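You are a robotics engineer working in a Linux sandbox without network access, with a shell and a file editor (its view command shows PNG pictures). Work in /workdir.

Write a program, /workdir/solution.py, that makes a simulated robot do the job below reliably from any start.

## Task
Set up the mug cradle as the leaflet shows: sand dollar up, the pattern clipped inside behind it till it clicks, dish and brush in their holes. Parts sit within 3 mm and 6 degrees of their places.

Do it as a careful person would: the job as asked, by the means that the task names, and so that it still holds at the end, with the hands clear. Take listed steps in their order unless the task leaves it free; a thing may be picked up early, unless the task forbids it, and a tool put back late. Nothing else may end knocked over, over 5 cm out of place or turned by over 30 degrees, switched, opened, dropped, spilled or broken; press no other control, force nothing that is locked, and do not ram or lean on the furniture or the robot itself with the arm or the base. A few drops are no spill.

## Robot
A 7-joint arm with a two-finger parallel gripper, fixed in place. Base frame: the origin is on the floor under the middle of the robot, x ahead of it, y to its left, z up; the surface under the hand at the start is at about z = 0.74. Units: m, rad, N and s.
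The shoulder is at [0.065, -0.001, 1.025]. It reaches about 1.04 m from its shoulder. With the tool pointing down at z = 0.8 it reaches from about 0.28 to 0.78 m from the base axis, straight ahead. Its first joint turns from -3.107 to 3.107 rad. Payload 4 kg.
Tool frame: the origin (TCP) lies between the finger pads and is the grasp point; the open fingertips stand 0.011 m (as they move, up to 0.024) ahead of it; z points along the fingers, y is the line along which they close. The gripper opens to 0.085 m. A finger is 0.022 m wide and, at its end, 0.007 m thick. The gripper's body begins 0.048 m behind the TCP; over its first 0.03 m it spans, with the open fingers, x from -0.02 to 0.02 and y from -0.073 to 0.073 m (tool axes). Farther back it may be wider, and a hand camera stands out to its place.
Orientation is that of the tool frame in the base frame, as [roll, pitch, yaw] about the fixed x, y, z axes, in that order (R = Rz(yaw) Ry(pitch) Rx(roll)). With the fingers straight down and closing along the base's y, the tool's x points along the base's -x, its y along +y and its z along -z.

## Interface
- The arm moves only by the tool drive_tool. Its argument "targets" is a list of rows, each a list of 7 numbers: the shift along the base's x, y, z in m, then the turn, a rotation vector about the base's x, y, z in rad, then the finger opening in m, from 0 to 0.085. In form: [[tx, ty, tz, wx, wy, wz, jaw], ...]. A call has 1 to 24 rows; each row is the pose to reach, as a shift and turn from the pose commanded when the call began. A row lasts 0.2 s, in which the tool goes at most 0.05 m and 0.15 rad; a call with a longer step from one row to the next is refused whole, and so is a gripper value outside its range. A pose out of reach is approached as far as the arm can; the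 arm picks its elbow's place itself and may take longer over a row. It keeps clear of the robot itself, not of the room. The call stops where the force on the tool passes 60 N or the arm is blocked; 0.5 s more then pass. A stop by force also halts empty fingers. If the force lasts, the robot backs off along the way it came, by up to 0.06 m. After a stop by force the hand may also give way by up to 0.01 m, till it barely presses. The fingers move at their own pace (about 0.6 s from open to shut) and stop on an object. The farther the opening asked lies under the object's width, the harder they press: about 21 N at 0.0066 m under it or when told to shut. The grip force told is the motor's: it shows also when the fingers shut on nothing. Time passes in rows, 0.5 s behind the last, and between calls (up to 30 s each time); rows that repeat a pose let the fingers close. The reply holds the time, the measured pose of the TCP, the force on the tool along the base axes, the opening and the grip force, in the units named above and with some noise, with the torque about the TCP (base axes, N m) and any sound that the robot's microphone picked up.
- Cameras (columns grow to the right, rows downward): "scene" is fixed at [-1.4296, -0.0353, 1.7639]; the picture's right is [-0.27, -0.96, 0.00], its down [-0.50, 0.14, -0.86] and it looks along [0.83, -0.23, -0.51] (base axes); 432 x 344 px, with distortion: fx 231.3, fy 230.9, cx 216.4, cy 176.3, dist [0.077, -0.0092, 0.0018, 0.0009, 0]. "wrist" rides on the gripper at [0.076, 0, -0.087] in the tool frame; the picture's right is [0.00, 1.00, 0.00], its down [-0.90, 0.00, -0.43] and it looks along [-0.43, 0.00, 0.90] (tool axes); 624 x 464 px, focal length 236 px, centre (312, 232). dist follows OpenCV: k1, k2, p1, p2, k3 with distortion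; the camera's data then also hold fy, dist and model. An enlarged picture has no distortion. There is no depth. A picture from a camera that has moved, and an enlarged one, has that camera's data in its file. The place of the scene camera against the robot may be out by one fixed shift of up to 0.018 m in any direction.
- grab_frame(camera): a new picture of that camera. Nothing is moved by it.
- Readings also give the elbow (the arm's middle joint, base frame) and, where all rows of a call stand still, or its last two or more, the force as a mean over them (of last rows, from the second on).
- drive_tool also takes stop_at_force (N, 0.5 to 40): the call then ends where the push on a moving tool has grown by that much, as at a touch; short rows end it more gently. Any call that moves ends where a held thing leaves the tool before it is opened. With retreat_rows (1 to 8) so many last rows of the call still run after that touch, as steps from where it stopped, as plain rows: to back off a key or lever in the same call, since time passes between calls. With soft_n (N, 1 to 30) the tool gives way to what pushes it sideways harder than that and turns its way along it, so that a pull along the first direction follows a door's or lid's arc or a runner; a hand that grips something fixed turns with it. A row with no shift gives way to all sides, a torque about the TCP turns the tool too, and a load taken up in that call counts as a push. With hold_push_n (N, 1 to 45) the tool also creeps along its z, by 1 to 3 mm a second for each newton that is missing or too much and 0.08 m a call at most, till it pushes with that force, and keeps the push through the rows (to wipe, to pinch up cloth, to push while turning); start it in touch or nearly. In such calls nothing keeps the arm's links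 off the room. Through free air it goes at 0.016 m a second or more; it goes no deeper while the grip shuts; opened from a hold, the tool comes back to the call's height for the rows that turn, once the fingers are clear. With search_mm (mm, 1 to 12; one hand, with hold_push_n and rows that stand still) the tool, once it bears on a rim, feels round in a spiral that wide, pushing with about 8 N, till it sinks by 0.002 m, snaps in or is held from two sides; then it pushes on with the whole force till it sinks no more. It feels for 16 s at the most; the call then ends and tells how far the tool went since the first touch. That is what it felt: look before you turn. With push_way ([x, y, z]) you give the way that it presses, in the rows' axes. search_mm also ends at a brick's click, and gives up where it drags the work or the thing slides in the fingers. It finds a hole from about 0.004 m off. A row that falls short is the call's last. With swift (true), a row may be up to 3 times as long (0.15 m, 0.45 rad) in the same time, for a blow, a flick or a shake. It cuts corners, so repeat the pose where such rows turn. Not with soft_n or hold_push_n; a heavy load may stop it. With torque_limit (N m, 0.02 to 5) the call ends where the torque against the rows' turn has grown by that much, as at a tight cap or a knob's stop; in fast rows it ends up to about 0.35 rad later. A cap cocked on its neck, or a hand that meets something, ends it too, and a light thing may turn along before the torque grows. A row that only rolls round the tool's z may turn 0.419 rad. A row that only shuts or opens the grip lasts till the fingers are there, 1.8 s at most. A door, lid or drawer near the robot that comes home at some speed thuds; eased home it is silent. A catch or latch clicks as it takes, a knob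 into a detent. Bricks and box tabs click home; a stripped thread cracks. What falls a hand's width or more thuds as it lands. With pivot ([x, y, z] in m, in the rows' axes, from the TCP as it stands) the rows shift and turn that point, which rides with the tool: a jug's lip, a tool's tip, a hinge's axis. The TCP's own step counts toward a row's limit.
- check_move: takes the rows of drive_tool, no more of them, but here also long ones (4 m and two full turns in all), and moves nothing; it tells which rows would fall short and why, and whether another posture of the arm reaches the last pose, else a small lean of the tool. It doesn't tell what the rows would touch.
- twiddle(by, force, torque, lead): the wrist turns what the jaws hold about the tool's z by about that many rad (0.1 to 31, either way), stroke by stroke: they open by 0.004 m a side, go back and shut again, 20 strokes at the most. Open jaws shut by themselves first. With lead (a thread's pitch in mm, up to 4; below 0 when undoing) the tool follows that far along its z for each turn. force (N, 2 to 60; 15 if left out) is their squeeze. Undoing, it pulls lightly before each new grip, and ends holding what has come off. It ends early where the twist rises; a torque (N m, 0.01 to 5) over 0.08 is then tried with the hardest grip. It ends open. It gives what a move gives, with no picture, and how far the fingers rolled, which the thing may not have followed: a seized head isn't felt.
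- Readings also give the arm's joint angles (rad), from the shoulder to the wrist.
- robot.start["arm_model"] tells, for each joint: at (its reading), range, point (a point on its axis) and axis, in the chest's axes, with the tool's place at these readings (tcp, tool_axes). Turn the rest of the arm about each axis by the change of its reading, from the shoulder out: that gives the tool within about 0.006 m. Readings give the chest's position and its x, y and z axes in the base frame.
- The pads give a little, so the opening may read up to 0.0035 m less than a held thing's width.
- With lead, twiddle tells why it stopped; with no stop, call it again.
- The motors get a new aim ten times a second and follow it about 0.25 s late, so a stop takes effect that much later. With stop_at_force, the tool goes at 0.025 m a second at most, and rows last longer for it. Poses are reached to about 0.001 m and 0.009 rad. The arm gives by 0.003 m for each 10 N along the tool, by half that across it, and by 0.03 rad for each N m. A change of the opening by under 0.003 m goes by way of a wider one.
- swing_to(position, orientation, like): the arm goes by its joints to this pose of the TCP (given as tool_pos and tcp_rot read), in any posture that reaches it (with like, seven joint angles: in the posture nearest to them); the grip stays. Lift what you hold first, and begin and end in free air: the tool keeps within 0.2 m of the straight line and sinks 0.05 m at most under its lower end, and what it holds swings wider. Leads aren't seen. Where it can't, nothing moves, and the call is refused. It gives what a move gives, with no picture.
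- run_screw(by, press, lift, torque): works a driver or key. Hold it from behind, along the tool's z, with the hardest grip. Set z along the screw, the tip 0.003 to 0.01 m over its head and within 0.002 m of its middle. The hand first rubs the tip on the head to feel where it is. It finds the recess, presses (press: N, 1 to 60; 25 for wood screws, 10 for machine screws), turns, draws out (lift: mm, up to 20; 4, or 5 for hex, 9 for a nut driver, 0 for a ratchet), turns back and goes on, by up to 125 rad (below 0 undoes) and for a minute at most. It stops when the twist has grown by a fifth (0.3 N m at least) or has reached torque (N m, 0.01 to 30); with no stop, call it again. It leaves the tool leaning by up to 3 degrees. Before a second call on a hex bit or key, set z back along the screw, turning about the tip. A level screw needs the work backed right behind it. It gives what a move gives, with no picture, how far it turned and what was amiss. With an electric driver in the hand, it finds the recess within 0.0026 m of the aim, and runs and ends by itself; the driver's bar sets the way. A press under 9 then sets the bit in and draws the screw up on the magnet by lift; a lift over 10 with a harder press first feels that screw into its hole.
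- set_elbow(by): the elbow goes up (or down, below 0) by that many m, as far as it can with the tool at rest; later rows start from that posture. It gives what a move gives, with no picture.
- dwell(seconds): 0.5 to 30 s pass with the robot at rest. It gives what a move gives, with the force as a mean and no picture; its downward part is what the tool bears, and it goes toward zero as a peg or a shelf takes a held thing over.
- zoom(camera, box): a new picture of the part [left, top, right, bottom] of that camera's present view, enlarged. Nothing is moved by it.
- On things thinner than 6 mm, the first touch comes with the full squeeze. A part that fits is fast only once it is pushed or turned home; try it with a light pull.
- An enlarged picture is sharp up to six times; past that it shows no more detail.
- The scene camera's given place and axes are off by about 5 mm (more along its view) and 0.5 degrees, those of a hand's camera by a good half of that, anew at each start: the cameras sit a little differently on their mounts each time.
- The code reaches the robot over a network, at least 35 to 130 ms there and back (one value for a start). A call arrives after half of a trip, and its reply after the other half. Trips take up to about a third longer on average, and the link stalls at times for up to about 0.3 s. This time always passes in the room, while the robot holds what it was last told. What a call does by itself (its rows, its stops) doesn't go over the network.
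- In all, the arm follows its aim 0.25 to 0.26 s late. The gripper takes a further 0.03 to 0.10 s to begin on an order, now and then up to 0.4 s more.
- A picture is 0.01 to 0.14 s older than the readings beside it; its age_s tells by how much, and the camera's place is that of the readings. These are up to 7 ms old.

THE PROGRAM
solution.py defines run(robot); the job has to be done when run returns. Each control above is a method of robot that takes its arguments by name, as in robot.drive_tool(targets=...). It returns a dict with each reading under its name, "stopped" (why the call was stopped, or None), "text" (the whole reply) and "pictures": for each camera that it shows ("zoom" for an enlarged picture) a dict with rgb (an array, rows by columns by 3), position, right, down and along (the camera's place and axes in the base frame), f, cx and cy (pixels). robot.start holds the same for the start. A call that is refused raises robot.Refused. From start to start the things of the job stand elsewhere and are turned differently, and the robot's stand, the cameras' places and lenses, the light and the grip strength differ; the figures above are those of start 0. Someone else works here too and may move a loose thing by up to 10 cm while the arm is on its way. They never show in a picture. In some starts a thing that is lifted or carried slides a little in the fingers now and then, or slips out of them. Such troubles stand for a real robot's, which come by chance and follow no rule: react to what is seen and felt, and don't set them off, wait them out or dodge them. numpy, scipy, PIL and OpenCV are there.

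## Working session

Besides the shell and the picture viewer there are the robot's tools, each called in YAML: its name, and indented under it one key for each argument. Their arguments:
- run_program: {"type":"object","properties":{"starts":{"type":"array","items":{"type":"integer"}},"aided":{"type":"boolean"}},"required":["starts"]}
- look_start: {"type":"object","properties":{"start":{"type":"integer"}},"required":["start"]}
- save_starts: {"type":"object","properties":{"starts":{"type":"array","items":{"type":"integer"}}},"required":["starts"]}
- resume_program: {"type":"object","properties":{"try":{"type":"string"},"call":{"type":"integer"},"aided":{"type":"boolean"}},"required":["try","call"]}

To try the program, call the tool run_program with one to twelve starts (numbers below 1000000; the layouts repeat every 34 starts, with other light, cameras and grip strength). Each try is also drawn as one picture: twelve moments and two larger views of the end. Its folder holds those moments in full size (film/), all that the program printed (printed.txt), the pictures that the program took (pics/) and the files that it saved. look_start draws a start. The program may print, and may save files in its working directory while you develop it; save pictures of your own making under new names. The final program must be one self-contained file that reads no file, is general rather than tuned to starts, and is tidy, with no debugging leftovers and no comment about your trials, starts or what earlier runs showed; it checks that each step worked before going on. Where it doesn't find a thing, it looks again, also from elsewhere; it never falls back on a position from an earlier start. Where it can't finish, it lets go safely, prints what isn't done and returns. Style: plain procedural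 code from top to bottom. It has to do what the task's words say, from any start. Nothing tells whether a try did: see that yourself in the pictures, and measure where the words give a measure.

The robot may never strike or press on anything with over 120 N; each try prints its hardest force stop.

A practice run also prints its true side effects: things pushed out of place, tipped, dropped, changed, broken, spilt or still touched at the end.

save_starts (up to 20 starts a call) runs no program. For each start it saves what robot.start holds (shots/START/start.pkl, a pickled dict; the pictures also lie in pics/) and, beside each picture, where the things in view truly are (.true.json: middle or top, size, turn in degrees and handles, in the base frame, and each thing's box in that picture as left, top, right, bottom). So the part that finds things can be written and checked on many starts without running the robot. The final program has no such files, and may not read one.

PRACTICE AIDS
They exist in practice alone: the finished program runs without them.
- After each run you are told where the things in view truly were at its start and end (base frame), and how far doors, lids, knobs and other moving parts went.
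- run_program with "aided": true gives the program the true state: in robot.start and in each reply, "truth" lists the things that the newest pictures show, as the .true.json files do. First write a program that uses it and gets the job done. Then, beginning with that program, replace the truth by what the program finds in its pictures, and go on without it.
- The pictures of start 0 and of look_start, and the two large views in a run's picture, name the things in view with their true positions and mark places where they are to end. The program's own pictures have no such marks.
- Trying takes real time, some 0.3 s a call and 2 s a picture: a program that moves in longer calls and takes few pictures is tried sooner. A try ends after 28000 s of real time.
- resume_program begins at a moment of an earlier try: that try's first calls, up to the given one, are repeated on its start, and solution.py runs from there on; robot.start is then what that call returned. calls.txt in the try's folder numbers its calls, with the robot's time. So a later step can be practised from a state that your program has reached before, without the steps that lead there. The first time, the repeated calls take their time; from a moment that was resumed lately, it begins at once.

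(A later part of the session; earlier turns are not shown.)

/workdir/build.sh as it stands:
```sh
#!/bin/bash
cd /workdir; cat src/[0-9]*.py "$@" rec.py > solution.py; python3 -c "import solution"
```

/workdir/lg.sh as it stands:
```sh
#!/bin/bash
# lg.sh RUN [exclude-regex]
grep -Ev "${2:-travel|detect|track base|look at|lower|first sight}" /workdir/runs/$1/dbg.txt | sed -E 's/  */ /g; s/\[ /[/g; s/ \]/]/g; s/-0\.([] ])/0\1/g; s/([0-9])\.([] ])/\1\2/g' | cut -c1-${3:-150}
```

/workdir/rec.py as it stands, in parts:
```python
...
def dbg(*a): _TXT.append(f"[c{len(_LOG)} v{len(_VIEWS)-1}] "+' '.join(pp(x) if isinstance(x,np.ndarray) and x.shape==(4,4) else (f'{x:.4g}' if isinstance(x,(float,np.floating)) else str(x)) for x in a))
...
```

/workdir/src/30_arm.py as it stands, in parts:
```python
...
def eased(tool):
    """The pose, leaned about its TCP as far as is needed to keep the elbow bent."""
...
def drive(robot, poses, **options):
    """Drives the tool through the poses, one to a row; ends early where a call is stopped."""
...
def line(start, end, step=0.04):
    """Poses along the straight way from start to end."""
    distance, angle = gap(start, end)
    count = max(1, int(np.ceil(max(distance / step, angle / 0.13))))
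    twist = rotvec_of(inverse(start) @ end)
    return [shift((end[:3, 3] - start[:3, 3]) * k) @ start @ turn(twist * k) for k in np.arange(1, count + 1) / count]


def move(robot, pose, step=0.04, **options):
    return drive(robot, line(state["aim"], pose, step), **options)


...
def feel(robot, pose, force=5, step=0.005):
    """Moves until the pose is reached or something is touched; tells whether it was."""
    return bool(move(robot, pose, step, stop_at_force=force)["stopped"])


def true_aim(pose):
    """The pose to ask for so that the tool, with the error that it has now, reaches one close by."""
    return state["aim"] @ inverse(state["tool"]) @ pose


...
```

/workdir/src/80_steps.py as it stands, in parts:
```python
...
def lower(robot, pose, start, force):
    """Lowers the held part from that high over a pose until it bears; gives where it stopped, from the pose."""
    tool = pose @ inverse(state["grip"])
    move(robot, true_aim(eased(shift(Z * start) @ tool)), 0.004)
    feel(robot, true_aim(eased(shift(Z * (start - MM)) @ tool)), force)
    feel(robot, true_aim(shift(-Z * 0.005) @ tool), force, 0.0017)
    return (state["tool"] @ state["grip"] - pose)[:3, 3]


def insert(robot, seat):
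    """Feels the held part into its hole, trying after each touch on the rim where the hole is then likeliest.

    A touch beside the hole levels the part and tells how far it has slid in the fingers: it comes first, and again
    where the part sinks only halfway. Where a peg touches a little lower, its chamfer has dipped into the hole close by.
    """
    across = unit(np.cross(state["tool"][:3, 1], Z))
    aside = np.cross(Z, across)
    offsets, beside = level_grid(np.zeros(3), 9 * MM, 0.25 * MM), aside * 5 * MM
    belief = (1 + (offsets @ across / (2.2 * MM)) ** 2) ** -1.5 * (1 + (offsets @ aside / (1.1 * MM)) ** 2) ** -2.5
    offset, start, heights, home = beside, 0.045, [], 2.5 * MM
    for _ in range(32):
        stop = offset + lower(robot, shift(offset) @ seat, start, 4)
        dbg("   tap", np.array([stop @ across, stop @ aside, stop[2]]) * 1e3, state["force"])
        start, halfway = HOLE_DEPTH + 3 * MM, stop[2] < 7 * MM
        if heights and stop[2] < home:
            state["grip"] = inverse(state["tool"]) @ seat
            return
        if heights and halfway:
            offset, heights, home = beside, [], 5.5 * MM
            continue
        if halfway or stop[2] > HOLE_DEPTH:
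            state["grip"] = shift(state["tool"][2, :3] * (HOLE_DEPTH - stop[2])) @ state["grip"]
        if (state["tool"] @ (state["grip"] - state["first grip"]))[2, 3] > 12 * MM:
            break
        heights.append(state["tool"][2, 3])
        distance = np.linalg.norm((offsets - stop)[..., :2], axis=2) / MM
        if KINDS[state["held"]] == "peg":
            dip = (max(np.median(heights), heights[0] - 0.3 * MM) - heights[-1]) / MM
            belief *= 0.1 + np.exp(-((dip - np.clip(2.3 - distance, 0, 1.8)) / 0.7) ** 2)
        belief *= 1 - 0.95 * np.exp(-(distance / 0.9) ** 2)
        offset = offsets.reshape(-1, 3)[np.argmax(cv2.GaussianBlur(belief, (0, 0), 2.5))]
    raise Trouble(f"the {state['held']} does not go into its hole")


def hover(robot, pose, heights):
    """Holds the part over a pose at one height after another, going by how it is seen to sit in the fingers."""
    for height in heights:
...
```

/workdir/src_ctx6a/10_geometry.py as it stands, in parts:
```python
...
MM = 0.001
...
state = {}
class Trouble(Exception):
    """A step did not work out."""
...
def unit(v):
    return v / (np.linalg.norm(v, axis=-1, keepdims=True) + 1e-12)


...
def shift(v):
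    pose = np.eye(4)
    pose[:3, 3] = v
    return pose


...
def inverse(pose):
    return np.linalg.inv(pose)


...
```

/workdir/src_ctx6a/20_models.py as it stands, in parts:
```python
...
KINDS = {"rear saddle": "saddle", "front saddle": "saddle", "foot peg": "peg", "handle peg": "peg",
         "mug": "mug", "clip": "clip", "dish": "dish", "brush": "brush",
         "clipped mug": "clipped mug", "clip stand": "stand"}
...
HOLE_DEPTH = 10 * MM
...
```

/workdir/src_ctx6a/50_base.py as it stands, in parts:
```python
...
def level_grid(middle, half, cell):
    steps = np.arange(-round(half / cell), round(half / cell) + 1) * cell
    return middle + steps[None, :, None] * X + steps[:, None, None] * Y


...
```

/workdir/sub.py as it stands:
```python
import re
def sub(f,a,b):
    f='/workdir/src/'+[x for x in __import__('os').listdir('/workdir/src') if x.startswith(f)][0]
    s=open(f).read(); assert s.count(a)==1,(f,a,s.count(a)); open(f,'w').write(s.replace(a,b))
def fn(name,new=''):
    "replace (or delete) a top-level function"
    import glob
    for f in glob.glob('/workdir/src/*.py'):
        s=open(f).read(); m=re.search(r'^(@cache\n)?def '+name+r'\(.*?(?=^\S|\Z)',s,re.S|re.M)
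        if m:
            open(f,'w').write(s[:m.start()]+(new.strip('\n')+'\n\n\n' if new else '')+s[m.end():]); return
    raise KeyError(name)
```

```bash
cd /workdir && cat > e.py <<'E'
from sub import *
sub('80','''    move(robot, true_aim(eased(shift(Z * start) @ tool)), 0.004)
    feel(robot, true_aim(eased(shift(Z * (start - MM))''','''    top = true_aim(eased(shift(Z * start) @ tool))
    risen = shift(Z * max(top[2, 3] - state["aim"][2, 3], 0)) @ state["aim"]
    drive(robot, line(state["aim"], risen, 0.004) + line(risen, top, 0.004))
    feel(robot, true_aim(eased(shift(Z * (start - MM))''')
fn('insert','''
def insert(robot, seat):
    """Feels the held part into its hole, trying after each touch on the rim where the hole is then likeliest.

    A touch beside the hole levels the part and tells how far it has slid in the fingers: it comes first, and again
    where the part sinks only halfway. Where a peg touches a little lower, its chamfer has dipped into the hole close by.
    """
    across = unit(np.cross(state["tool"][:3, 1], Z))
    aside = np.cross(Z, across)
    offsets, beside = level_grid(np.zeros(3), 9 * MM, 0.25 * MM), aside * 5 * MM
    by_sight = (1 + (offsets @ across / (2.2 * MM)) ** 2) ** -1.5 * (1 + (offsets @ aside / (1.1 * MM)) ** 2) ** -2.5
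    belief, offset, start, heights, home = by_sight, beside, 0.045, [], 2.5 * MM
    for _ in range(32):
        stop = offset + lower(robot, shift(offset) @ seat, start, 4)
        dbg("   tap", np.array([stop @ across, stop @ aside, stop[2]]) * 1e3, state["force"])
        start, halfway = 2 * HOLE_DEPTH + 2 * MM, stop[2] < 7 * MM
        if heights and stop[2] < home:
            state["grip"] = inverse(state["tool"]) @ seat
            return
        if heights and halfway:
            offset, heights, home = beside, [], 5.5 * MM
            continue
        if halfway or stop[2] > HOLE_DEPTH:
            state["grip"] = shift(state["tool"][2, :3] * (HOLE_DEPTH - stop[2])) @ state["grip"]
        if stop[2] > HOLE_DEPTH + 3 * MM:
            belief, heights = by_sight, []
        if (state["tool"] @ (state["grip"] - state["first grip"]))[2, 3] > 12 * MM:
            break
        heights.append(state["tool"][2, 3])
        distance = np.linalg.norm((offsets - stop)[..., :2], axis=2) / MM
        belief = belief * (1 - 0.95 * np.exp(-(distance / 0.9) ** 2))
        if KINDS[state["held"]] == "peg":
            dip = (max(np.median(heights), heights[0] - 0.3 * MM) - heights[-1]) / MM
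            belief *= 0.1 + np.exp(-((dip - np.clip(2.3 - distance, 0, 1.8)) / 0.7) ** 2)
        offset = offsets.reshape(-1, 3)[np.argmax(cv2.GaussianBlur(belief, (0, 0), 2.5))]
    raise Trouble(f"the {state['held']} does not go into its hole")
''')
E
python3 e.py; ./build.sh; cat sm.py; cat src/70*
```

```text
# compact summary of runs
from dev import *
import re
for R in sorted(glob.glob(f'runs/{sys.argv[1]}*')):
    if not os.path.isdir(R): continue
    L=open(R+'/dbg.txt').read().split('\n'); out=[]; taps=0
    for l in L:
        if 'PLAN' in l or 'SLIDE' in l:
            if taps: out[-1]+=f'{taps}'
            taps=0; m=re.search(r'PLAN ([a-z ]+) (True|False|\d)',l); out.append(''.join(w[0] for w in m[1].split())+('^' if m[2]=='True' else '') if m else 'slide')
        taps+=' tap ' in l
        if 'TROUBLE' in l or 'REFUSED' in l or 'pop' in l or 'Traceback' in l: out.append('<'+l[1:l.find(']')]+' '+l[l.find(']')+2:].replace('TROUBLE the ','')[:26]+'>')
    if taps: out[-1]+=f'{taps}'
    F=[(np.linalg.norm(eval(m[1])),l.split()[0]) for l in open(R+'/log.txt') if (m:=re.search(r' F(\[.*?\])',l)) and 'push_clip' not in l]
    print(R[5:],' '.join(out),'Fmax %.0f@%s'%max(F))
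    V=loadrun(R); T={}
    if V[-1]['truth']:
        for r in V[-3:]:
            for x in r['truth']: T[(x['name'],round(x['centre'][0]*50),round(x['centre'][1]*50))]=x
        b=[x for x in T.values() if x['name']=='cradle base'][0]; B=shift([*b['centre'][:2],0.76])@turn(Z*b['yaw']*DEG)
        print('     ',' '.join(f"{x['name'].split()[-1]}({p[0]:.1f},{p[1]:.1f})t{x['tilt']}" if x['name'][-3:] in('mug','lip') else f"{x['name'].split()[-1][0]}t{x['tilt']}" for x in T.values() if x['name'] in NAMES.values() for p in [apply(inverse(B),x['centre'])*1e3]))
# ---------------------------------------------------------------- choosing a grip

def pinch(kind, point, approach, closing):
    """The tool's pose with the middle of its pads on a point of a part."""
    return frame(point - approach * (fingertip(WIDTHS[kind]) - 0.0185), approach, np.cross(closing, approach))


def rim_grip(angle, slant, flip):
    """Pinches the mug's wall at that angle from the handle, leaning along the rim."""
    outward = heading(angle)
    along, up = np.cross(outward, Z), Z * np.cos(TAPER) + outward * np.sin(TAPER)
    point = (outward * RIM_RADIUS + Z * MUG_HEIGHT + along * 6.5 * MM * np.sin(slant)
             - up * 11 * MM * (np.cos(slant) - abs(np.sin(slant))))
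    return frame(point, -up * np.cos(slant) - along * np.sin(slant), flip * (up * np.sin(slant) - along * np.cos(slant)))


def corner_grips(cost, corner, down, ahead, slant, width, opening):
    """Both grips whose pads reach down to a point with one corner, the hand leaning by the slant towards ahead."""
    approach, across = down * np.cos(slant) + ahead * np.sin(slant), ahead * np.cos(slant) - down * np.sin(slant)
    point = corner + across * 0.011 - approach * fingertip(width)
    return [Grip(cost + 0.8 * (flip < 0), frame(point, approach, flip * across), width, opening) for flip in (1, -1)]


def spare_grips(kind):
    """Grips for a part that has fallen over: a saddle across a horn, a rod with the pads' corners or by its ends."""
    found, width = [], WIDTHS[kind]
    for slant in np.arange(0, 61, 15) * DEG:
        cost = 3 + 4 * (slant - 0.7) ** 2
        for side in (-1, 1) if kind == "saddle" else ():
            corner = np.array([-3.7, (61.5 - 7 * slant) * side, 33.25]) * MM
            found += corner_grips(cost, corner, -X, -side * Y, slant, 0.0665, WIDE)
            for tilt, point in ((slant + 30 * DEG, (0, 0.052 * side, 0.058)), (slant + 105 * DEG, (0, 0.045 * side, 0.015))):
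                pose = pinch(kind, np.array(point), -Z * np.cos(tilt) - side * Y * np.sin(tilt), X)
                found.append(Grip(3 + slant, pose, width, OPENINGS[kind]))
        for rank, height in enumerate((0.068, 0.055, 0.041, 0.028, 0.016)) if kind in RODS else ():
            for tight, play in enumerate((0.018, 0.008)):
                corner = Y * (width / 2 - 2.3 * MM) + Z * height
                found += corner_grips(cost + 0.4 * rank + tight, corner, Y, -Z, slant, width, width + play)
        for lag in (11, 6) if kind == "peg" and slant < 1 else ():
            found += corner_grips(6, np.array([15 * slant - lag, 5.7, 41.3]) * MM, Y, X, slant, 0.0826, WIDE)
    return found


@cache
def grips(kind):
    """The ways to hold a part, with the tool's pose in the part's frame, the best first."""
    found, jaws = spare_grips(kind), (WIDTHS[kind], OPENINGS[kind])
    if kind == "mug":
        for angle, way, cost in ((170, 1, 0), (185, 1, 0.1), (155, 1, 0.1), (200, 1, 0.4), (30, -1, 0.6)):
            for slant in range(20, 71, 5):
                found += [Grip(cost + ((slant - 40) / 20) ** 2 + 0.5 * (flip < 0), rim_grip(angle * DEG, way * slant * DEG, flip), *jaws)
                          for flip in (1, -1)]
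    elif kind == "clipped mug":
        found += [grip._replace(pose=CLIP_SEAT @ grip.pose) for grip in grips("clip")]
    elif kind == "clip":
        face = box((0,), np.linspace(-6, 6, 13), np.linspace(2, 16, 15)) * MM
        for corner in (-9, -6, -3, 0, 3):
            for slant in (0, 10, 20, 30, 40, 50, 55, 60, 64, 68, 72, 76):
                for grip in corner_grips(((slant - 40) / 30) ** 2, np.array([0, corner, 2.5]) * MM, -Z, Y, slant * DEG, *jaws):
                    x, _, z = apply(inverse(grip.pose), face).T
                    missed = np.mean((abs(x) > 0.011) | (z > fingertip(grip.width)))
                    card_hidden = grip.pose[1, 0] > 0 and slant > 35
                    found.append(grip._replace(cost=grip.cost + 2 * missed + card_hidden * (6 if slant < 58 else 3)))
    else:
        for tilt in np.arange(-45, 46, 15) * DEG:
            approach = -Z * np.cos(tilt) + Y * np.sin(tilt)
            low = 0.0185 * np.cos(tilt) + 0.011 * abs(np.sin(tilt))
            points = {"saddle": [(0, -0.03, 0.04), (0, 0.03, 0.04)], "peg": [(0, 0, 0.0645)],
                      "brush": [(0, 0, 0.099)], "dish": [(0, 0, 0.0125 + low) - approach * Y * 0.0145]}[kind]
            cost = 1.5 * tilt ** 2 + (0.6 if kind == "peg" else -0.2) * tilt
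            found += [Grip(cost + 0.9 * rank, pinch(kind, np.array(point), approach, X), *jaws) for rank, point in enumerate(points)]
    return sorted(found, key=lambda grip: grip.cost)


def pushes():
    """The ways to set the shut fingertips on the upper edge of the clip's block, like grips."""
    found, jaws = [], (WIDTHS["clip"], OPENINGS["clip"])
    for slant in np.arange(40, 77, 4) * DEG:
        approach, across = Y * np.sin(slant) - Z * np.cos(slant), Y * np.cos(slant) + Z * np.sin(slant)
        point = np.array([0, -7, 17.6]) * MM - approach * fingertip(0)
        found += [Grip(((slant - 56 * DEG) / 0.35) ** 2 + 0.5 * (flip < 0), frame(point, approach, flip * across), *jaws)
                  for flip in (1, -1)]
    return sorted(found, key=lambda push: push.cost)


def likenesses(kind, pose):
    """The poses in which a part is the same as in the given one."""
    ends = [pose] + [pose @ REVERSED["peg"]] * bool(kind == "peg" and pose[2, 2] < 0.5)
    return [end @ turn(Z * 2 * np.pi * k / SYMMETRY[kind]) for end in ends for k in range(SYMMETRY[kind])]


def way_out(kind, pose, tool):
    """Poses that take the open hand off a part: first out of its grip, then up over the part."""
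    if kind in (*MUGS, "clip"):
        first, rise = pose[:3, 2] * 0.03, 0.04
    else:
        first, rise = Z * 0.03, max(0.04, apply(pose, np.vstack(SHAPES[kind]))[:, 2].max() - tool[2, 3] + 0.022)
    return [eased(shift(first) @ tool), eased(shift(first + Z * rise) @ tool)]


def way_in(kind, seat, tool):
    """Poses at which the hand stops for a look on its way to a seat with a part, the last one first."""
    stops = (seat[:3, 2] * 0.017, seat[:3, 2] * 0.08) if kind == "clip" else (Z * 0.017, Z * 0.07)
    return [eased(shift(stop) @ tool) for stop in stops]


def surroundings(name):
    return np.vstack([obstacles([name, *state["lost"]]), state["boards"]])


def passages(tools, opening, cloud, room=np.inf):
    """The ways for the arm to take the hand through the poses: the cost, and the posture at the last one."""
    room, found = min([room] + [clearance(tool, opening, cloud, True) for tool in tools]), []
    misses = sum(gap(tools[0], missed) @ np.array([1, 0.05]) < 0.035 for missed in state["misses"])
    for joints in postures(tools[0]) if room > 4 * MM else []:
        cost = 0.005 / room + (0.0055 / room) ** 4 + strain(joints) + (0.3 / joints[3]) ** 6 + 4 * misses
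        for tool in tools[1:]:
            joints = joints if joints is None else solve_joints(tool, joints)
        if joints is not None:
            found.append((cost, joints))
    return found


def reach_options(kind, pose, grip, cloud, placing=False):
    """The ways for the hand to have a grip on a part and to come and go: cost, the part's pose, the posture over it."""
    options = []
    for twin in likenesses(kind, pose):
        tool = twin @ grip.pose
        room = clearance(tool, grip.width, cloud, True) if tool[2, 2] < 0.15 else 0
        if room > 4 * MM:
            tools = [tool] + way_out(kind, twin, tool) + way_in(kind, twin, tool) * placing
            options += [(cost, twin, joints) for cost, joints in passages(tools, grip.opening, cloud, room)]
    return options


def plan(name, pose, seat, choices):
    """The easiest of the grips that takes a part from a pose to a seat, with the postures over both."""
    kind, cloud, best = KINDS[name], surroundings(name), {"cost": np.inf}
    for grip in choices:
        if grip.cost + 0.5 > best["cost"]:
            break
        picks = reach_options(kind, pose, grip, cloud)
        places = picks and reach_options(kind, seat, grip, cloud, True)
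        for pick_cost, start, start_joints in picks:
            for place_cost, end, end_joints in places:
                total = grip.cost + pick_cost + place_cost + effort(start_joints, state["joints"]) + effort(end_joints, start_joints)
                if total < best["cost"]:
                    best = {"cost": total, "grip": grip, "start": start, "start joints": start_joints,
                            "end": inverse(state["base"]) @ end, "end joints": end_joints, "stopover": False}
    return best


def plan_stopover(name, seat, place):
    """The easiest way to set a part down at a place so that a new grip takes it from there to its seat."""
    kind, cloud, best = KINDS[name], obstacles([name]), {"cost": np.inf}
    for degrees in range(0, 180 if kind == "peg" else 360, 30):
        rest = shift(place) @ turn(Z * degrees * DEG) @ STOPOVERS.get(kind, np.eye(4))
        if depth_outside(body(kind), apply(inverse(rest), cloud)).min() > 8 * MM:
            onward = plan(name, rest, seat, grips(kind))["cost"]
            way = plan(name, state["seen"][name], rest, grips(kind)) if onward < best["cost"] else best
            if way["cost"] + onward < best["cost"]:
                best = {**way, "cost": way["cost"] + onward, "stopover": True}
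    return best


def awkwardness(kind, pose, cloud, limit):
    """The cost of the easiest grip on a part in a pose, up to a limit."""
    for grip in grips(kind):
        if grip.cost + 0.5 < limit:
            limit = min([limit] + [grip.cost + option[0] for option in reach_options(kind, pose, grip, cloud)])
    return limit


def plan_slide(name):
    """How a fingertip can slide a fallen part to where it is easier to grip: tool pose, shift and posture, or None."""
    kind, pose, cloud = KINDS[name], state["seen"][name], surroundings(name)
    spots = apply(pose, [(0, y, 0.022) for y in (-0.038, 0.038)] if kind == "saddle" else [Z * 0.025, Z * 0.06])
    outward = heading(bearing(pose[:3, 3] - state["shoulder"]))
    touches = [frame(spot + Z * WIDTHS[kind] / 2, outward * lean - Z, outward) @ turn(Z * roll) @ shift(-Z * fingertip(0))
               for spot in spots for lean in (0, 0.5) for roll in (0, -1.5, 1.5)]
    limit, best = awkwardness(kind, pose, cloud, 40) - 2, None
    for step in [length * heading(degrees * DEG) for length in (0.035, 0.065) for degrees in range(0, 360, 30)]:
        sunk = min(depth_outside(body(kind), apply(inverse(shift(step * k / 3) @ pose), cloud)).min() for k in (1, 2, 3))
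        if limit < 5 or sunk < -2.5 * MM:
            continue
        cost = awkwardness(kind, shift(step) @ pose, cloud, limit) + 20 * np.linalg.norm(step)
        for touch in touches if cost < limit else []:
            for reach, joints in passages([shift(way) @ touch for way in (0, step, step + Z * 0.05, Z * 0.07)], 0, cloud):
                if cost + reach < limit:
                    limit, best = cost + reach, (touch, step, joints)
    return best


def plan_nudge(name):
    """The easiest way for the shut fingers to come against a leaning peg: cost, posture and poses, the last one first."""
    lean, cloud, ways = unit(state["seen"][name][:3, 2] * [1, 1, 0]), obstacles([name]), []
    for slant in [0 * X] + [heading(degrees * DEG) * size for size in (0.2, 0.5, 1, 1.7) for degrees in range(0, 360, 15)]:
        tip = apply(seat_of(name), Z * 0.072) + lean * (0.0185 + 0.01 * max(slant @ lean, 0))
        for flip in (1, -1):
            end = frame(tip, slant - Z, flip * lean) @ shift(-Z * fingertip(0))
            tools = [shift(way) @ end for way in (0, lean * 0.018, lean * 0.018 + Z * 0.07)]
            ways += [(cost + slant @ slant + 3 * effort(joints, state["joints"]), joints, tools)
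                     for cost, joints in passages(tools, 0, cloud)]
    if not ways:
        raise Trouble(f"the {name} is out of the fingertips' reach")
    return min(ways, key=lambda way: way[0])


def choose_way(name, seat):
    """A way to bring a part to its seat, or else to a stopover."""
    way = plan(name, state["seen"][name], seat, grips(KINDS[name]))
    for place in [*state["cleared"], *apply(state["base"], FREE_PLACES)]:
        if way["cost"] > 25 and name != "clip":
            way = min(way, plan_stopover(name, seat, place), key=lambda found: found["cost"])
    if way["cost"] == np.inf:
        raise Trouble(f"the {name} cannot be gripped as it lies")
    return way
```

run_program:
  starts: [120,121,122,123,124,125,126,127,128,129,130,131]
  aided: true

```text
start 120: the program ran to its end; ended at 462 s after 244 calls; force stops 0; side effects: none; picture: runs/045_start120/film.png
truly, at the start (base frame, m): cradle base middle [0.246, 0.486, 0.75], turned -45.0 degrees; notched saddle middle [-0.044, 0.751, 0.779], turned -48.0 degrees; red peg middle [0.002, 0.611, 0.787], turned -48.0 degrees; notched saddle middle [-0.004, 0.707, 0.779], turned -48.0 degrees; red peg middle [0.091, 0.691, 0.787], turned -48.0 degrees; frosted glass mug middle [0.419, 0.304, 0.805], turned -25.0 degrees; paint dish middle [0.38, 0.197, 0.77], turned -45.0 degrees; chubby blue brush middle [0.448, 0.136, 0.821], turned -45.0 degrees; pattern clip middle [0.573, 0.283, 0.816], turned -45.0 degrees; mug board middle [0.444, 0.26, 0.789], turned -45.0 degrees
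truly, at the end (base frame, m): cradle base middle [0.246, 0.487, 0.75], turned -45.0 degrees; notched saddle middle [0.238, 0.478, 0.783], turned 135.0 degrees; red peg middle [0.288, 0.553, 0.791], turned -93.0 degrees; notched saddle middle [0.201, 0.515, 0.783], turned 135.0 degrees; red peg middle [0.173, 0.543, 0.791], turned -33.0 degrees; frosted glass mug middle [0.227, 0.518, 0.837], turned -135.0 degrees; paint dish middle [0.273, 0.388, 0.762], turned -150.0 degrees; chubby blue brush middle [0.358, 0.459, 0.825], turned -30.0 degrees; pattern clip middle [0.226, 0.49, 0.889], turned -135.0 degrees; cradle parts board middle [0.003, 0.699, 0.749], turned -48.0 degrees
The cradle is set up.

start 121: the program ran to its end; ended at 501 s after 276 calls; force stops 0; side effects: none; picture: runs/045_start121/film.png
truly, at the start (base frame, m): cradle base middle [0.352, 0.451, 0.75], turned -45.0 degrees; notched saddle middle [0.033, 0.715, 0.779], turned -27.0 degrees; red peg middle [0.126, 0.6, 0.787], turned -27.0 degrees; notched saddle middle [0.086, 0.688, 0.779], turned -27.0 degrees; red peg middle [0.18, 0.707, 0.787], turned -27.0 degrees; frosted glass mug middle [0.548, 0.289, 0.805], turned -27.0 degrees; paint dish middle [0.506, 0.184, 0.77], turned -47.0 degrees; chubby blue brush middle [0.57, 0.121, 0.821], turned -47.0 degrees; cradle parts board middle [0.095, 0.683, 0.749], turned -27.0 degrees; mug board middle [0.572, 0.245, 0.789], turned -47.0 degrees
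truly, at the end (base frame, m): cradle base middle [0.352, 0.451, 0.75], turned -45.0 degrees; notched saddle middle [0.344, 0.443, 0.783], turned 135.0 degrees; red peg middle [0.395, 0.518, 0.791], turned -32.0 degrees; notched saddle middle [0.307, 0.48, 0.783], turned -45.0 degrees; red peg middle [0.279, 0.508, 0.791], turned -11.0 degrees; frosted glass mug middle [0.332, 0.483, 0.837], turned -135.0 degrees; paint dish middle [0.378, 0.354, 0.762], turned -152.0 degrees; chubby blue brush middle [0.464, 0.424, 0.825], turned -32.0 degrees; pattern clip middle [0.331, 0.455, 0.889], turned -135.0 degrees; cradle parts board middle [0.095, 0.683, 0.749], turned -27.0 degrees
The cradle is set up.

start 122: the program ran to its end; ended at 686 s after 358 calls; force stops 0; side effects: none; picture: runs/045_start122/film.png
truly, at the start (base frame, m): cradle base middle [0.419, 0.465, 0.75], turned 44.0 degrees; notched saddle middle [0.101, 0.767, 0.779], turned -55.0 degrees; red peg middle [0.129, 0.622, 0.787], turned -55.0 degrees; notched saddle middle [0.135, 0.718, 0.779], turned -55.0 degrees; red peg middle [0.227, 0.691, 0.787], turned -55.0 degrees; frosted glass mug middle [0.56, 0.304, 0.805], turned -25.0 degrees; paint dish middle [0.522, 0.197, 0.77], turned -45.0 degrees; chubby blue brush middle [0.589, 0.136, 0.821], turned -45.0 degrees; pattern clip middle [0.714, 0.283, 0.816], turned -45.0 degrees; mug board middle [0.585, 0.26, 0.789], turned -45.0 degrees
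truly, at the end (base frame, m): cradle base middle [0.419, 0.465, 0.75], turned 44.0 degrees; notched saddle middle [0.428, 0.456, 0.783], turned -136.0 degrees; red peg middle [0.353, 0.509, 0.791], turned -71.0 degrees; notched saddle middle [0.39, 0.42, 0.784], turned -136.0 degrees; red peg middle [0.36, 0.393, 0.791], turned -111.0 degrees; frosted glass mug middle [0.389, 0.448, 0.838], turned -45.0 degrees; paint dish middle [0.513, 0.192, 0.77], turned -46.0 degrees; chubby blue brush middle [0.579, 0.13, 0.821], turned -46.0 degrees; pattern clip middle [0.713, 0.282, 0.798], turned -46.0 degrees; mug board middle [0.579, 0.254, 0.789], turned -47.0 degrees
Trouble: the mug is not where it was.
Trouble: the mug is not where it was.
Trouble: the mug is not where it was.
Trouble: the mug is not where it was.
Trouble: the clip is not where it was.
Trouble: the clip is not where it was.
Trouble: the clip is not where it was.
Trouble: the clip is not where it was.
Trouble: the clip is not where it was.
Trouble: the clip is not where it was.
Trouble: the clip is not where it was.
Trouble: the clip is not where it was.
Not done: clip, dish, brush.

start 123: the program ran to its end; ended at 455 s after 253 calls; force stops 0; side effects: none; picture: runs/045_start123/film.png
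truly, at the start (base frame, m): cradle base middle [0.423, 0.451, 0.75], turned -45.0 degrees; notched saddle middle [0.14, 0.734, 0.779], turned -49.0 degrees; red peg middle [0.184, 0.593, 0.787], turned -49.0 degrees; notched saddle middle [0.179, 0.689, 0.779], turned -49.0 degrees; red peg middle [0.274, 0.672, 0.787], turned -49.0 degrees; frosted glass mug middle [0.627, 0.309, 0.805], turned -55.0 degrees; paint dish middle [0.568, 0.186, 0.77], turned -51.0 degrees; chubby blue brush middle [0.629, 0.12, 0.821], turned -51.0 degrees; pattern clip middle [0.769, 0.252, 0.816], turned -51.0 degrees; mug board middle [0.638, 0.243, 0.789], turned -51.0 degrees
truly, at the end (base frame, m): cradle base middle [0.423, 0.451, 0.75], turned -45.0 degrees; notched saddle middle [0.414, 0.442, 0.783], turned 135.0 degrees; red peg middle [0.465, 0.518, 0.791], turned -74.0 degrees; notched saddle middle [0.378, 0.479, 0.783], turned -45.0 degrees; red peg middle [0.35, 0.508, 0.791], turned -75.0 degrees; frosted glass mug middle [0.402, 0.483, 0.837], turned -135.0 degrees; paint dish middle [0.449, 0.354, 0.762], turned -156.0 degrees; chubby blue brush middle [0.535, 0.424, 0.825], turned -33.0 degrees; pattern clip middle [0.401, 0.455, 0.889], turned -135.0 degrees; cradle parts board middle [0.186, 0.681, 0.749], turned -49.0 degrees
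The cradle is set up.

start 124: the program ran to its end; ended at 537 s after 290 calls; force stops 0; side effects: none; picture: runs/045_start124/film.png
truly, at the start (base frame, m): cradle base middle [0.31, 0.47, 0.75], turned -46.0 degrees; notched saddle middle [-0.009, 0.751, 0.779], turned -38.0 degrees; notched saddle middle [0.038, 0.714, 0.779], turned -38.0 degrees; red peg middle [0.134, 0.714, 0.787], turned -38.0 degrees; frosted glass mug middle [0.497, 0.315, 0.805], turned -28.0 degrees; paint dish middle [0.452, 0.21, 0.77], turned -48.0 degrees; chubby blue brush middle [0.516, 0.146, 0.821], turned -48.0 degrees; pattern clip middle [0.649, 0.285, 0.816], turned -48.0 degrees; mug board middle [0.52, 0.27, 0.789], turned -48.0 degrees
truly, at the end (base frame, m): cradle base middle [0.31, 0.47, 0.75], turned -46.0 degrees; notched saddle middle [0.302, 0.462, 0.783], turned 134.0 degrees; red peg middle [0.354, 0.537, 0.791], turned -70.0 degrees; notched saddle middle [0.266, 0.499, 0.783], turned 134.0 degrees; red peg middle [0.238, 0.527, 0.791], turned -64.0 degrees; frosted glass mug middle [0.291, 0.502, 0.837], turned -136.0 degrees; paint dish middle [0.336, 0.372, 0.762], turned -154.0 degrees; chubby blue brush middle [0.422, 0.442, 0.825], turned -34.0 degrees; pattern clip middle [0.29, 0.475, 0.889], turned -136.0 degrees; cradle parts board middle [0.046, 0.708, 0.749], turned -38.0 degrees
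Trouble: the handle peg slipped out of the fingers.
Trouble: the handle peg slipped out of the fingers.
The cradle is set up.

start 125: the program ran to its end; ended at 536 s after 305 calls; force stops 0; side effects: none; picture: runs/045_start125/film.png
truly, at the start (base frame, m): cradle base middle [0.387, 0.416, 0.75], turned -45.0 degrees; notched saddle middle [0.106, 0.687, 0.779], turned -58.0 degrees; red peg middle [0.127, 0.541, 0.787], turned -58.0 degrees; notched saddle middle [0.138, 0.636, 0.779], turned -58.0 degrees; red peg middle [0.229, 0.604, 0.787], turned -58.0 degrees; frosted glass mug middle [0.548, 0.235, 0.805], turned -25.0 degrees; paint dish middle [0.51, 0.128, 0.77], turned -45.0 degrees; chubby blue brush middle [0.578, 0.068, 0.821], turned -45.0 degrees; pattern clip middle [0.703, 0.214, 0.816], turned -45.0 degrees; mug board middle [0.574, 0.192, 0.789], turned -45.0 degrees
truly, at the end (base frame, m): cradle base middle [0.387, 0.416, 0.75], turned -45.0 degrees; notched saddle middle [0.379, 0.407, 0.783], turned 135.0 degrees; red peg middle [0.429, 0.483, 0.791], turned -82.0 degrees; notched saddle middle [0.343, 0.444, 0.783], turned -45.0 degrees; red peg middle [0.314, 0.472, 0.791], turned -82.0 degrees; frosted glass mug middle [0.368, 0.448, 0.837], turned -135.0 degrees; paint dish middle [0.414, 0.319, 0.762], turned -150.0 degrees; chubby blue brush middle [0.498, 0.389, 0.825], turned -30.0 degrees; pattern clip middle [0.367, 0.42, 0.889], turned -135.0 degrees; cradle parts board middle [0.143, 0.628, 0.749], turned -58.0 degrees
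The cradle is set up.

start 126: the program ran to its end; ended at 619 s after 328 calls; force stops 0; side effects: none; picture: runs/045_start126/film.png
truly, at the start (base frame, m): cradle base middle [0.39, 0.422, 0.75], turned -127.0 degrees; notched saddle middle [0.131, 0.73, 0.779], turned -51.0 degrees; red peg middle [0.17, 0.587, 0.787], turned -51.0 degrees; notched saddle middle [0.169, 0.683, 0.779], turned -51.0 degrees; frosted glass mug middle [0.602, 0.298, 0.805], turned -67.0 degrees; paint dish middle [0.547, 0.165, 0.77], turned -51.0 degrees; chubby blue brush middle [0.608, 0.098, 0.821], turned -51.0 degrees; pattern clip middle [0.748, 0.231, 0.816], turned -51.0 degrees; cradle parts board middle [0.175, 0.675, 0.749], turned -51.0 degrees
truly, at the end (base frame, m): cradle base middle [0.39, 0.422, 0.75], turned -127.0 degrees; notched saddle middle [0.38, 0.429, 0.783], turned -127.0 degrees; red peg middle [0.462, 0.39, 0.791], turned -58.0 degrees; notched saddle middle [0.411, 0.471, 0.783], turned -127.0 degrees; red peg middle [0.436, 0.503, 0.791], turned -95.0 degrees; frosted glass mug middle [0.419, 0.446, 0.837], turned 143.0 degrees; paint dish middle [0.297, 0.382, 0.762], turned 35.0 degrees; chubby blue brush middle [0.378, 0.307, 0.825], turned 1.0 degrees; pattern clip middle [0.391, 0.443, 0.889], turned 143.0 degrees; leaflet middle [0.617, 0.638, 0.873], turned -49.0 degrees; cradle parts board middle [0.175, 0.675, 0.749], turned -51.0 degrees
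Trouble: the rear saddle slipped out of the fingers.
Trouble: the front saddle slipped out of the fingers.
Trouble: the dish is not where it was.
The cradle is set up.

start 127: the program ran to its end; ended at 478 s after 264 calls; force stops 0; side effects: none; picture: runs/045_start127/film.png
truly, at the start (base frame, m): cradle base middle [0.458, 0.416, 0.75], turned -45.0 degrees; notched saddle middle [0.192, 0.673, 0.779], turned -56.0 degrees; red peg middle [0.217, 0.527, 0.787], turned -56.0 degrees; notched saddle middle [0.226, 0.623, 0.779], turned -56.0 degrees; red peg middle [0.317, 0.594, 0.787], turned -56.0 degrees; frosted glass mug middle [0.628, 0.229, 0.805], turned -27.0 degrees; paint dish middle [0.587, 0.122, 0.77], turned -47.0 degrees; chubby blue brush middle [0.652, 0.06, 0.821], turned -47.0 degrees; pattern clip middle [0.782, 0.203, 0.816], turned -47.0 degrees; mug board middle [0.652, 0.184, 0.789], turned -47.0 degrees
truly, at the end (base frame, m): cradle base middle [0.458, 0.416, 0.75], turned -45.0 degrees; notched saddle middle [0.45, 0.407, 0.783], turned 135.0 degrees; red peg middle [0.5, 0.483, 0.791], turned -81.0 degrees; notched saddle middle [0.413, 0.444, 0.783], turned -45.0 degrees; red peg middle [0.385, 0.472, 0.791], turned -81.0 degrees; frosted glass mug middle [0.438, 0.448, 0.837], turned -135.0 degrees; paint dish middle [0.484, 0.318, 0.762], turned -91.0 degrees; chubby blue brush middle [0.569, 0.389, 0.825], turned -31.0 degrees; pattern clip middle [0.437, 0.42, 0.889], turned -135.0 degrees; cradle parts board middle [0.231, 0.614, 0.749], turned -56.0 degrees
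The cradle is set up.

start 128: the program ran to its end; ended at 581 s after 314 calls; force stops 0; side effects: none; picture: runs/045_start128/film.png
truly, at the start (base frame, m): cradle base middle [0.281, 0.471, 0.75], turned 127.0 degrees; notched saddle middle [0.023, 0.751, 0.779], turned -42.0 degrees; red peg middle [0.083, 0.616, 0.787], turned -42.0 degrees; notched saddle middle [0.068, 0.71, 0.779], turned -42.0 degrees; red peg middle [0.164, 0.705, 0.787], turned -42.0 degrees; frosted glass mug middle [0.504, 0.329, 0.805], turned -33.0 degrees; paint dish middle [0.451, 0.228, 0.77], turned -53.0 degrees; chubby blue brush middle [0.509, 0.159, 0.821], turned -53.0 degrees; pattern clip middle [0.654, 0.286, 0.816], turned -53.0 degrees; cradle parts board middle [0.075, 0.704, 0.749], turned -42.0 degrees
truly, at the end (base frame, m): cradle base middle [0.281, 0.471, 0.75], turned 127.0 degrees; notched saddle middle [0.291, 0.478, 0.783], turned 127.0 degrees; red peg middle [0.23, 0.409, 0.791], turned -55.0 degrees; notched saddle middle [0.322, 0.437, 0.783], turned 127.0 degrees; red peg middle [0.346, 0.405, 0.791], turned -55.0 degrees; frosted glass mug middle [0.297, 0.436, 0.837], turned 38.0 degrees; chubby blue brush middle [0.174, 0.512, 0.825], turned 54.0 degrees; pattern clip middle [0.301, 0.464, 0.889], turned 38.0 degrees; mug board middle [0.523, 0.282, 0.789], turned -53.0 degrees
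The cradle is set up.

start 129: the program ran to its end; ended at 503 s after 280 calls; force stops 0; side effects: none; picture: runs/045_start129/film.png
truly, at the start (base frame, m): cradle base middle [0.414, 0.417, 0.75], turned 55.0 degrees; notched saddle middle [0.121, 0.682, 0.779], turned -62.0 degrees; red peg middle [0.132, 0.535, 0.787], turned -62.0 degrees; notched saddle middle [0.15, 0.629, 0.779], turned -62.0 degrees; red peg middle [0.238, 0.591, 0.787], turned -62.0 degrees; frosted glass mug middle [0.575, 0.246, 0.805], turned -30.0 degrees; paint dish middle [0.528, 0.142, 0.77], turned -50.0 degrees; chubby blue brush middle [0.59, 0.077, 0.821], turned -50.0 degrees; pattern clip middle [0.727, 0.212, 0.816], turned -50.0 degrees; cradle parts board middle [0.154, 0.621, 0.749], turned -62.0 degrees
truly, at the end (base frame, m): cradle base middle [0.414, 0.417, 0.75], turned 55.0 degrees; notched saddle middle [0.424, 0.41, 0.783], turned -125.0 degrees; red peg middle [0.372, 0.335, 0.791], turned -69.0 degrees; notched saddle middle [0.394, 0.368, 0.783], turned -125.0 degrees; red peg middle [0.341, 0.448, 0.791], turned -88.0 degrees; frosted glass mug middle [0.387, 0.393, 0.837], turned -35.0 degrees; paint dish middle [0.506, 0.46, 0.762], turned -101.0 degrees; chubby blue brush middle [0.422, 0.531, 0.825], turned 44.0 degrees; pattern clip middle [0.414, 0.397, 0.889], turned -35.0 degrees; mug board middle [0.596, 0.2, 0.789], turned -50.0 degrees
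The cradle is set up.

start 130: the program ran to its end; ended at 489 s after 253 calls; force stops 0; side effects: none; picture: runs/045_start130/film.png
truly, at the start (base frame, m): cradle base middle [0.447, 0.361, 0.75], turned 48.0 degrees; notched saddle middle [0.111, 0.66, 0.779], turned -36.0 degrees; notched saddle middle [0.16, 0.625, 0.779], turned -36.0 degrees; red peg middle [0.256, 0.63, 0.787], turned -36.0 degrees; frosted glass mug middle [0.624, 0.233, 0.805], turned -137.0 degrees; paint dish middle [0.564, 0.099, 0.77], turned -43.0 degrees; chubby blue brush middle [0.634, 0.042, 0.821], turned -43.0 degrees; pattern clip middle [0.753, 0.193, 0.816], turned -43.0 degrees; mug board middle [0.626, 0.165, 0.789], turned -43.0 degrees; leaflet middle [0.603, 0.581, 0.873], turned -48.0 degrees
truly, at the end (base frame, m): cradle base middle [0.447, 0.361, 0.75], turned 48.0 degrees; notched saddle middle [0.456, 0.352, 0.783], turned -132.0 degrees; red peg middle [0.395, 0.284, 0.791], turned -68.0 degrees; notched saddle middle [0.422, 0.314, 0.783], turned -132.0 degrees; red peg middle [0.378, 0.399, 0.791], turned -88.0 degrees; frosted glass mug middle [0.416, 0.338, 0.837], turned -42.0 degrees; paint dish middle [0.542, 0.392, 0.762], turned -94.0 degrees; chubby blue brush middle [0.467, 0.473, 0.825], turned 5.0 degrees; pattern clip middle [0.444, 0.339, 0.889], turned -42.0 degrees; mug board middle [0.626, 0.165, 0.789], turned -43.0 degrees
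The cradle is set up.

start 131: the program ran to its end; ended at 560 s after 314 calls; force stops 0; side effects: none; picture: runs/045_start131/film.png
truly, at the start (base frame, m): cradle base middle [0.317, 0.416, 0.75], turned -45.0 degrees; notched saddle middle [0.052, 0.656, 0.779], turned -48.0 degrees; red peg middle [0.098, 0.516, 0.787], turned -48.0 degrees; notched saddle middle [0.092, 0.612, 0.779], turned -48.0 degrees; red peg middle [0.187, 0.596, 0.787], turned -48.0 degrees; frosted glass mug middle [0.49, 0.244, 0.805], turned -31.0 degrees; paint dish middle [0.442, 0.141, 0.77], turned -51.0 degrees; chubby blue brush middle [0.502, 0.074, 0.821], turned -51.0 degrees; pattern clip middle [0.642, 0.207, 0.816], turned -51.0 degrees; cradle parts board middle [0.099, 0.604, 0.749], turned -48.0 degrees
truly, at the end (base frame, m): cradle base middle [0.317, 0.416, 0.75], turned -45.0 degrees; notched saddle middle [0.309, 0.408, 0.783], turned -45.0 degrees; red peg middle [0.359, 0.483, 0.791], turned -113.0 degrees; notched saddle middle [0.272, 0.444, 0.783], turned -45.0 degrees; red peg middle [0.244, 0.472, 0.791], turned -78.0 degrees; frosted glass mug middle [0.297, 0.447, 0.837], turned -135.0 degrees; paint dish middle [0.344, 0.318, 0.762], turned -139.0 degrees; chubby blue brush middle [0.428, 0.389, 0.825], turned -39.0 degrees; pattern clip middle [0.297, 0.42, 0.889], turned -135.0 degrees; cradle parts board middle [0.099, 0.604, 0.749], turned -48.0 degrees
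Trouble: the foot peg slipped out of the fingers.
Trouble: the brush slipped out of the fingers.
The cradle is set up.
```

```bash
cd /workdir && python3 sm.py 045 | cut -c1-330; ./lg.sh 045_start122 'travel|track base|tap|first sight' | sed -n 25,110p
```

```text
045_start120 rs2 fs2 fp2 hp2 m c p d2 b2 Fmax 4@124
      st0 pt0 st0 pt0 mug(-35.4,8.5)t83 dt0 bt0 clip(-16.3,-12.0)t83
045_start121 rs2 fs5 fp2 hp3 m c p cm d4 b2 Fmax 4@211
      st0 pt0 st0 pt0 mug(-36.8,8.5)t83 dt0 bt0 clip(-17.7,-12.0)t83
045_start122 rs2 fs2 fp2 hp2 m m <c133 v39 mug is not where it was> m <c143 v43 mug is not where it was> m c <c197 v62 mug is not where it was> <c202 v65 mug is not where it was> m <c266 v85 clip is not where it was> <c279 v91 clip is not where it was> <c292 v97 clip is not where it was> <c305 v103 clip is not where it was> <c31
      st0 pt0 st1 pt0 mug(-33.4,8.6)t81 dt0 bt0 clip(84.4,-335.9)t4
045_start123 rs7 fs2 fp2 hp4 m c p d2 b2 Fmax 4@143
      st0 pt0 st0 pt0 mug(-37.5,7.8)t83 dt0 bt0 clip(-18.4,-12.7)t83
045_start124 rs2 fs4 fp2 hp <c90 v22 handle peg slipped out of > hp <c111 v27 handle peg slipped out of > hp2 m c p d4 b2 Fmax 4@168
      st0 pt0 st0 pt0 mug(-36.2,8.6)t83 dt0 bt0 clip(-17.5,-10.9)t83
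045_start125 rs3 fs5 fp2 hp3 m m c p cm d2 b2 Fmax 4@162
      st0 pt0 st0 pt0 mug(-36.1,9.2)t83 dt0 bt0 clip(-17.0,-11.3)t83
045_start126 rs <c36 v16 rear saddle slipped out of> rs2 fs <c72 v25 front saddle slipped out o> fs3 fp2 hp2 m c p cm s d <c265 v80 dish is not where it was> d4 b2 Fmax 4@234
      st0 pt0 st0 pt0 mug(-36.6,8.7)t83 dt0 bt0 clip(-17.4,-11.8)t83
045_start127 rs2 fs3 fp2 hp2 m c p cm d2 b2 Fmax 4@125
      st0 pt0 st0 pt0 mug(-36.8,8.5)t83 dt0 bt0 clip(-17.7,-12.0)t83
045_start128 rs2 fs3 fp2 hp2 m c <c156 v43 REFUSED swing_to it found > p cm cm d2 b2 s Fmax 6@129
      st0 pt0 st0 pt0 mug(-37.6,8.3)t83 dt0 bt0 clip(-17.6,-11.8)t83
045_start129 rs2 fs2 fp2 hp4 m c p cm d4 b2 Fmax 5@213
      st0 pt0 st0 pt0 mug(-35.1,8.4)t83 dt0 bt0 clip(-16.4,-11.5)t83
045_start130 rs2 fs3 fp2 hp2 m c p d2 b2 Fmax 5@125
      st0 pt0 st0 pt0 mug(-37.8,7.6)t83 dt0 bt0 clip(-18.4,-12.5)t83
045_start131 rs2 fs4 fp <c68 v19 foot peg slipped out of th> fp5 hp2 m c p cm d2 b <c272 v74 brush slipped out of the f> b3 Fmax 4@148
      st0 pt0 st0 pt0 mug(-36.1,7.8)t83 dt0 bt0 clip(-17.0,-11.3)t83
[c73 v21] PLAN handle peg False 0.5244 [0 0 70] [180 0 90] [1.46 0.89 0 0.99 0 1.26 1.16] [1.05 0.78 0 1.19 0 1.17 1.29]
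[c75 v22] look at handle peg [0.1 -0.1 0] [0 0 0] 1
[c79 v22] gripped 0.0158 [-0.03 0.16 0.01]
[c96 v26] inspect rear saddle [-0.1 -0.2 -0.1] [-0.3 0 -0.1] 0.9926
[c96 v26] inspect front saddle [0.3 -0.1 0.1] [-0.2 0.1 -0.1] 0.9979
[c96 v26] inspect foot peg [-0.2 -0.5 0.1] [-0.5 -0.2 0] 0.9537
[c96 v26] inspect handle peg [-0.1 -0.5 0.4] [-0.2 -0.1 0] 0.9872
[c102 v29] detect mug [578.6 295.6 757.6] [-0.1 0.1 155] 0.9833
[c102 v29] PLAN mug False 7.009 [44.6 32.5 99.6] [168.3 -64.5 -49.4] [0.01 0.8 0 1.75 -1.29 1.24 2.61] [0.75 1.11 0 0.47 -0.45 1.89 0.17]
[c103 v29] ! ['out of reach, approached as far as the arm can: row 1']
[c105 v30] look at mug [-0.2 -0.1 0] [0 0 0] 0.9592
[c108 v31] look at mug [0 0.5 0] [0 0 0] 0.7531
[c110 v31] gripped 0.0063 [0.18 0.06 -0.12]
[c115 v33] in hand [1.4 -16.4 1.9] [-5 -0.2 0.7] 0.4493
[c117 v34] in hand [-1.5 -2.2 -1] [-1.1 0.9 0.1] 0.4058
[c119 v35] in hand [-0.8 -1.9 -0.3] [-1.1 0.5 0.1] 0.4265
[c122 v35] set down [0.68 -0.97 -4.99] [-1.3 0.1 -2.7]
[c130 v38] inspect rear saddle [-0.2 -0.1 0.3] [-0.1 -0.2 0] 0.8721
[c130 v38] inspect front saddle [0.1 0.2 0.3] [-0.1 0.1 0.1] 0.8841
[c130 v38] inspect foot peg [-0.3 -0.2 0.3] [-0.4 0 0] 0.9853
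[c130 v38] inspect handle peg [-0.1 -0.2 0.7] [-2.3 1 0] 0.7149
[c130 v38] inspect mug [0.3 -0.3 8] [0.3 0.1 0.1] 0.9725
[c130 v38] PLAN mug False 3.877 [-53.1 15.6 100.8] [-165.7 -69.4 -113.5] [0.85 1.14 0 0.41 0.12 1.79 -0.2] [0.86 1 0 0.64 0.11 1.74 -0.22]
[c131 v38] ! ['out of reach, approached as far as the arm can: row 1']
[c133 v39] look at mug [0 0 0.5] [0 0 0] 0.25
[c133 v39] TROUBLE the mug is not where it was
[c141 v42] detect mug [373.1 403.5 832.9] [83.4 0.1 134.1] 0.9907
[c141 v42] PLAN mug False 4.869 [44.6 32.8 100.8] [165.7 -69.4 -46.5] [0.74 1.17 0 0.4 -0.47 1.82 0.18] [0.73 1 0 0.68 -0.46 1.72 0.23]
[c143 v43] look at mug [0.1 0 0.2] [0 0 0] 0.25
[c143 v43] TROUBLE the mug is not where it was
[c150 v46] detect mug [373.3 403.5 832.8] [83.5 -0.1 134.4] 0.9815
[c150 v46] PLAN mug False 6.695 [-47.2 28.8 100.8] [165.7 69.4 51.5] [0.97 1.16 0 0.4 0.34 1.83 2.82] [0.97 1.06 0 0.54 0.33 1.85 2.79]
[c153 v47] look at mug [0 0.2 0.6] [-0.2 0 -0.4] 0.6818
[c156 v48] look at mug [-0.1 -0.1 0] [0.1 0 0] 0.8409
[c158 v48] gripped 0.0053 [-0.11 0.25 0.21]
[c160 v49] in hand [-2.2 -7.9 -3] [-1.5 1.4 -0.9] 0.7778
[c162 v50] in hand [0.7 -4.3 2.2] [-1.8 -0.7 -1.9] 0.7639
[c164 v51] in hand [-0.1 -1.1 0.9] [-0.7 0.1 -0.5] 0.8194
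[c167 v51] set down [-0.51 -0.04 2.53] [-1 1.2 -2.4]
[c176 v54] inspect rear saddle [-0.2 -0.1 0.2] [-0.1 0 -0.1] 0.8588
[c176 v54] inspect front saddle [0 0 0.6] [0 -0.2 0.2] 0.8857
[c176 v54] inspect foot peg [-0.3 0.4 0.2] [0.1 0 0] 0.9901
[c176 v54] inspect handle peg [0.1 0 -0.1] [-0.1 0.2 0] 0.7347
[c176 v54] inspect mug [-0.7 0.3 3.2] [-0.4 -0.2 -0.1] 0.9623
[c182 v57] detect clip [712.8 281.6 838.1] [-5.8 0.4 -44.1] 0.7991
[c182 v57] PLAN clip False 8.394 [0 -15.1 21.7] [-180 -68 90] [0.16 0.74 -0.01 1.8 -2.12 0.66 2.57] [0.86 1.09 0 0.42 -0.03 1.62 -0.1]
[c183 v57] ! ['out of reach, approached as far as the arm can: row 1']
[c185 v58] look at clip [0.2 -0.2 0] [0 0.1 -0.8] 0.7674
[c188 v59] look at clip [0.1 0.2 0] [0 0 0.3] 0.7695
[c190 v59] gripped 0.0159 [0.14 -0.19 0.3]
[c196 v61] in hand [0.3 -0.1 0.1] [-0.3 -0.1 -0.1] 0.835
[c197 v62] look at mug [0 0 0.8] [0 0 0] 0.2
[c197 v62] TROUBLE the mug is not where it was
[c201 v64] in hand [-0.2 0 -0.1] [0 0 0] 0.8155
[c202 v65] look at mug [-0.6 -0.1 0.6] [0 0 0] 0.15
[c202 v65] TROUBLE the mug is not where it was
[c205 v65] ! ['out of reach, approached as far as the arm can: row 1']
[c207 v66] in hand [0 0.2 0] [0.1 0 0.1] 0.819
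[c209 v67] in hand [0 1.7 -3] [-0.6 0 0] 0.9327
[c211 v68] in hand [-0.1 -1.6 3] [1.6 0.1 0] 0.6408
[c212 v69] in hand [0 2.6 -0.6] [8.2 -0.1 0.1] 0.6883
[c214 v70] in hand [0 -2.5 1] [-8.6 0 0] 0.767
[c216 v71] in hand [0 0.1 0] [0.3 0 0] 0.8462
[c219 v71] set down [-0.32 -0.2 -4.55] [-0.6 0.4 0.9]
[c230 v74] detect mug [370.2 401.4 832.4] [81.7 0.4 132.1] 0.9769
[c230 v74] PLAN mug False 6.428 [44.6 32.8 100.8] [-165.7 69.4 133.5] [0.73 1.11 0 0.51 2.68 -1.74 0.19] [0.74 1 0 0.68 2.68 -1.72 0.23]
[c235 v75] look at mug [0 0.2 0.4] [-0.1 0 0] 0.7391
[c238 v76] look at mug [-0.1 -0.1 0] [0.1 0 -0.3] 0.7826
[c240 v76] gripped 0.0056 [0.33 -0.09 0.04]
[c242 v77] in hand [-0.5 -0.3 1.6] [-1 0 -1.1] 0.8194
[c244 v78] in hand [-4.6 -5 3.8] [-2.1 3 0.6] 0.7778
[c246 v79] in hand [-0.9 -1 0.8] [-1 0.4 -0.7] 0.7639
[c249 v79] set down [0.16 -0.27 3.29] [-0.8 -0.5 -2.2]
[c260 v82] inspect rear saddle [-0.2 -0.3 0.1] [0 -0.5 0.1] 0.8276
[c260 v82] inspect front saddle [0 -0.2 0] [0.2 -0.1 0.5] 0.8696
[c260 v82] inspect foot peg [-0.3 -0.3 -0.1] [-0.4 0 0] 0.995
[c260 v82] inspect handle peg [-0.2 -0.1 0] [0.2 0.3 0] 0.7572
[c260 v82] inspect mug [0.4 0.2 1.8] [-0.3 0.1 1.4] 0.9615
[c266 v85] TROUBLE the clip is not where it was
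[c273 v88] detect clip [711.6 280.1 820.2] [-2 0.6 -41.3] 0.6472
[c279 v91] TROUBLE the clip is not where it was
[c286 v94] detect clip [711.5 280 820.3] [-2.1 0.5 -42.2] 0.6296
[c292 v97] TROUBLE the clip is not where it was
[c299 v100] detect clip [711.3 279.9 820.3] [-1.7 0.8 -41.7] 0.6331
[c305 v103] TROUBLE the clip is not where it was
[c312 v106] detect clip [711.4 279.7 820.2] [-1.9 0.4 -42] 0.6257
```

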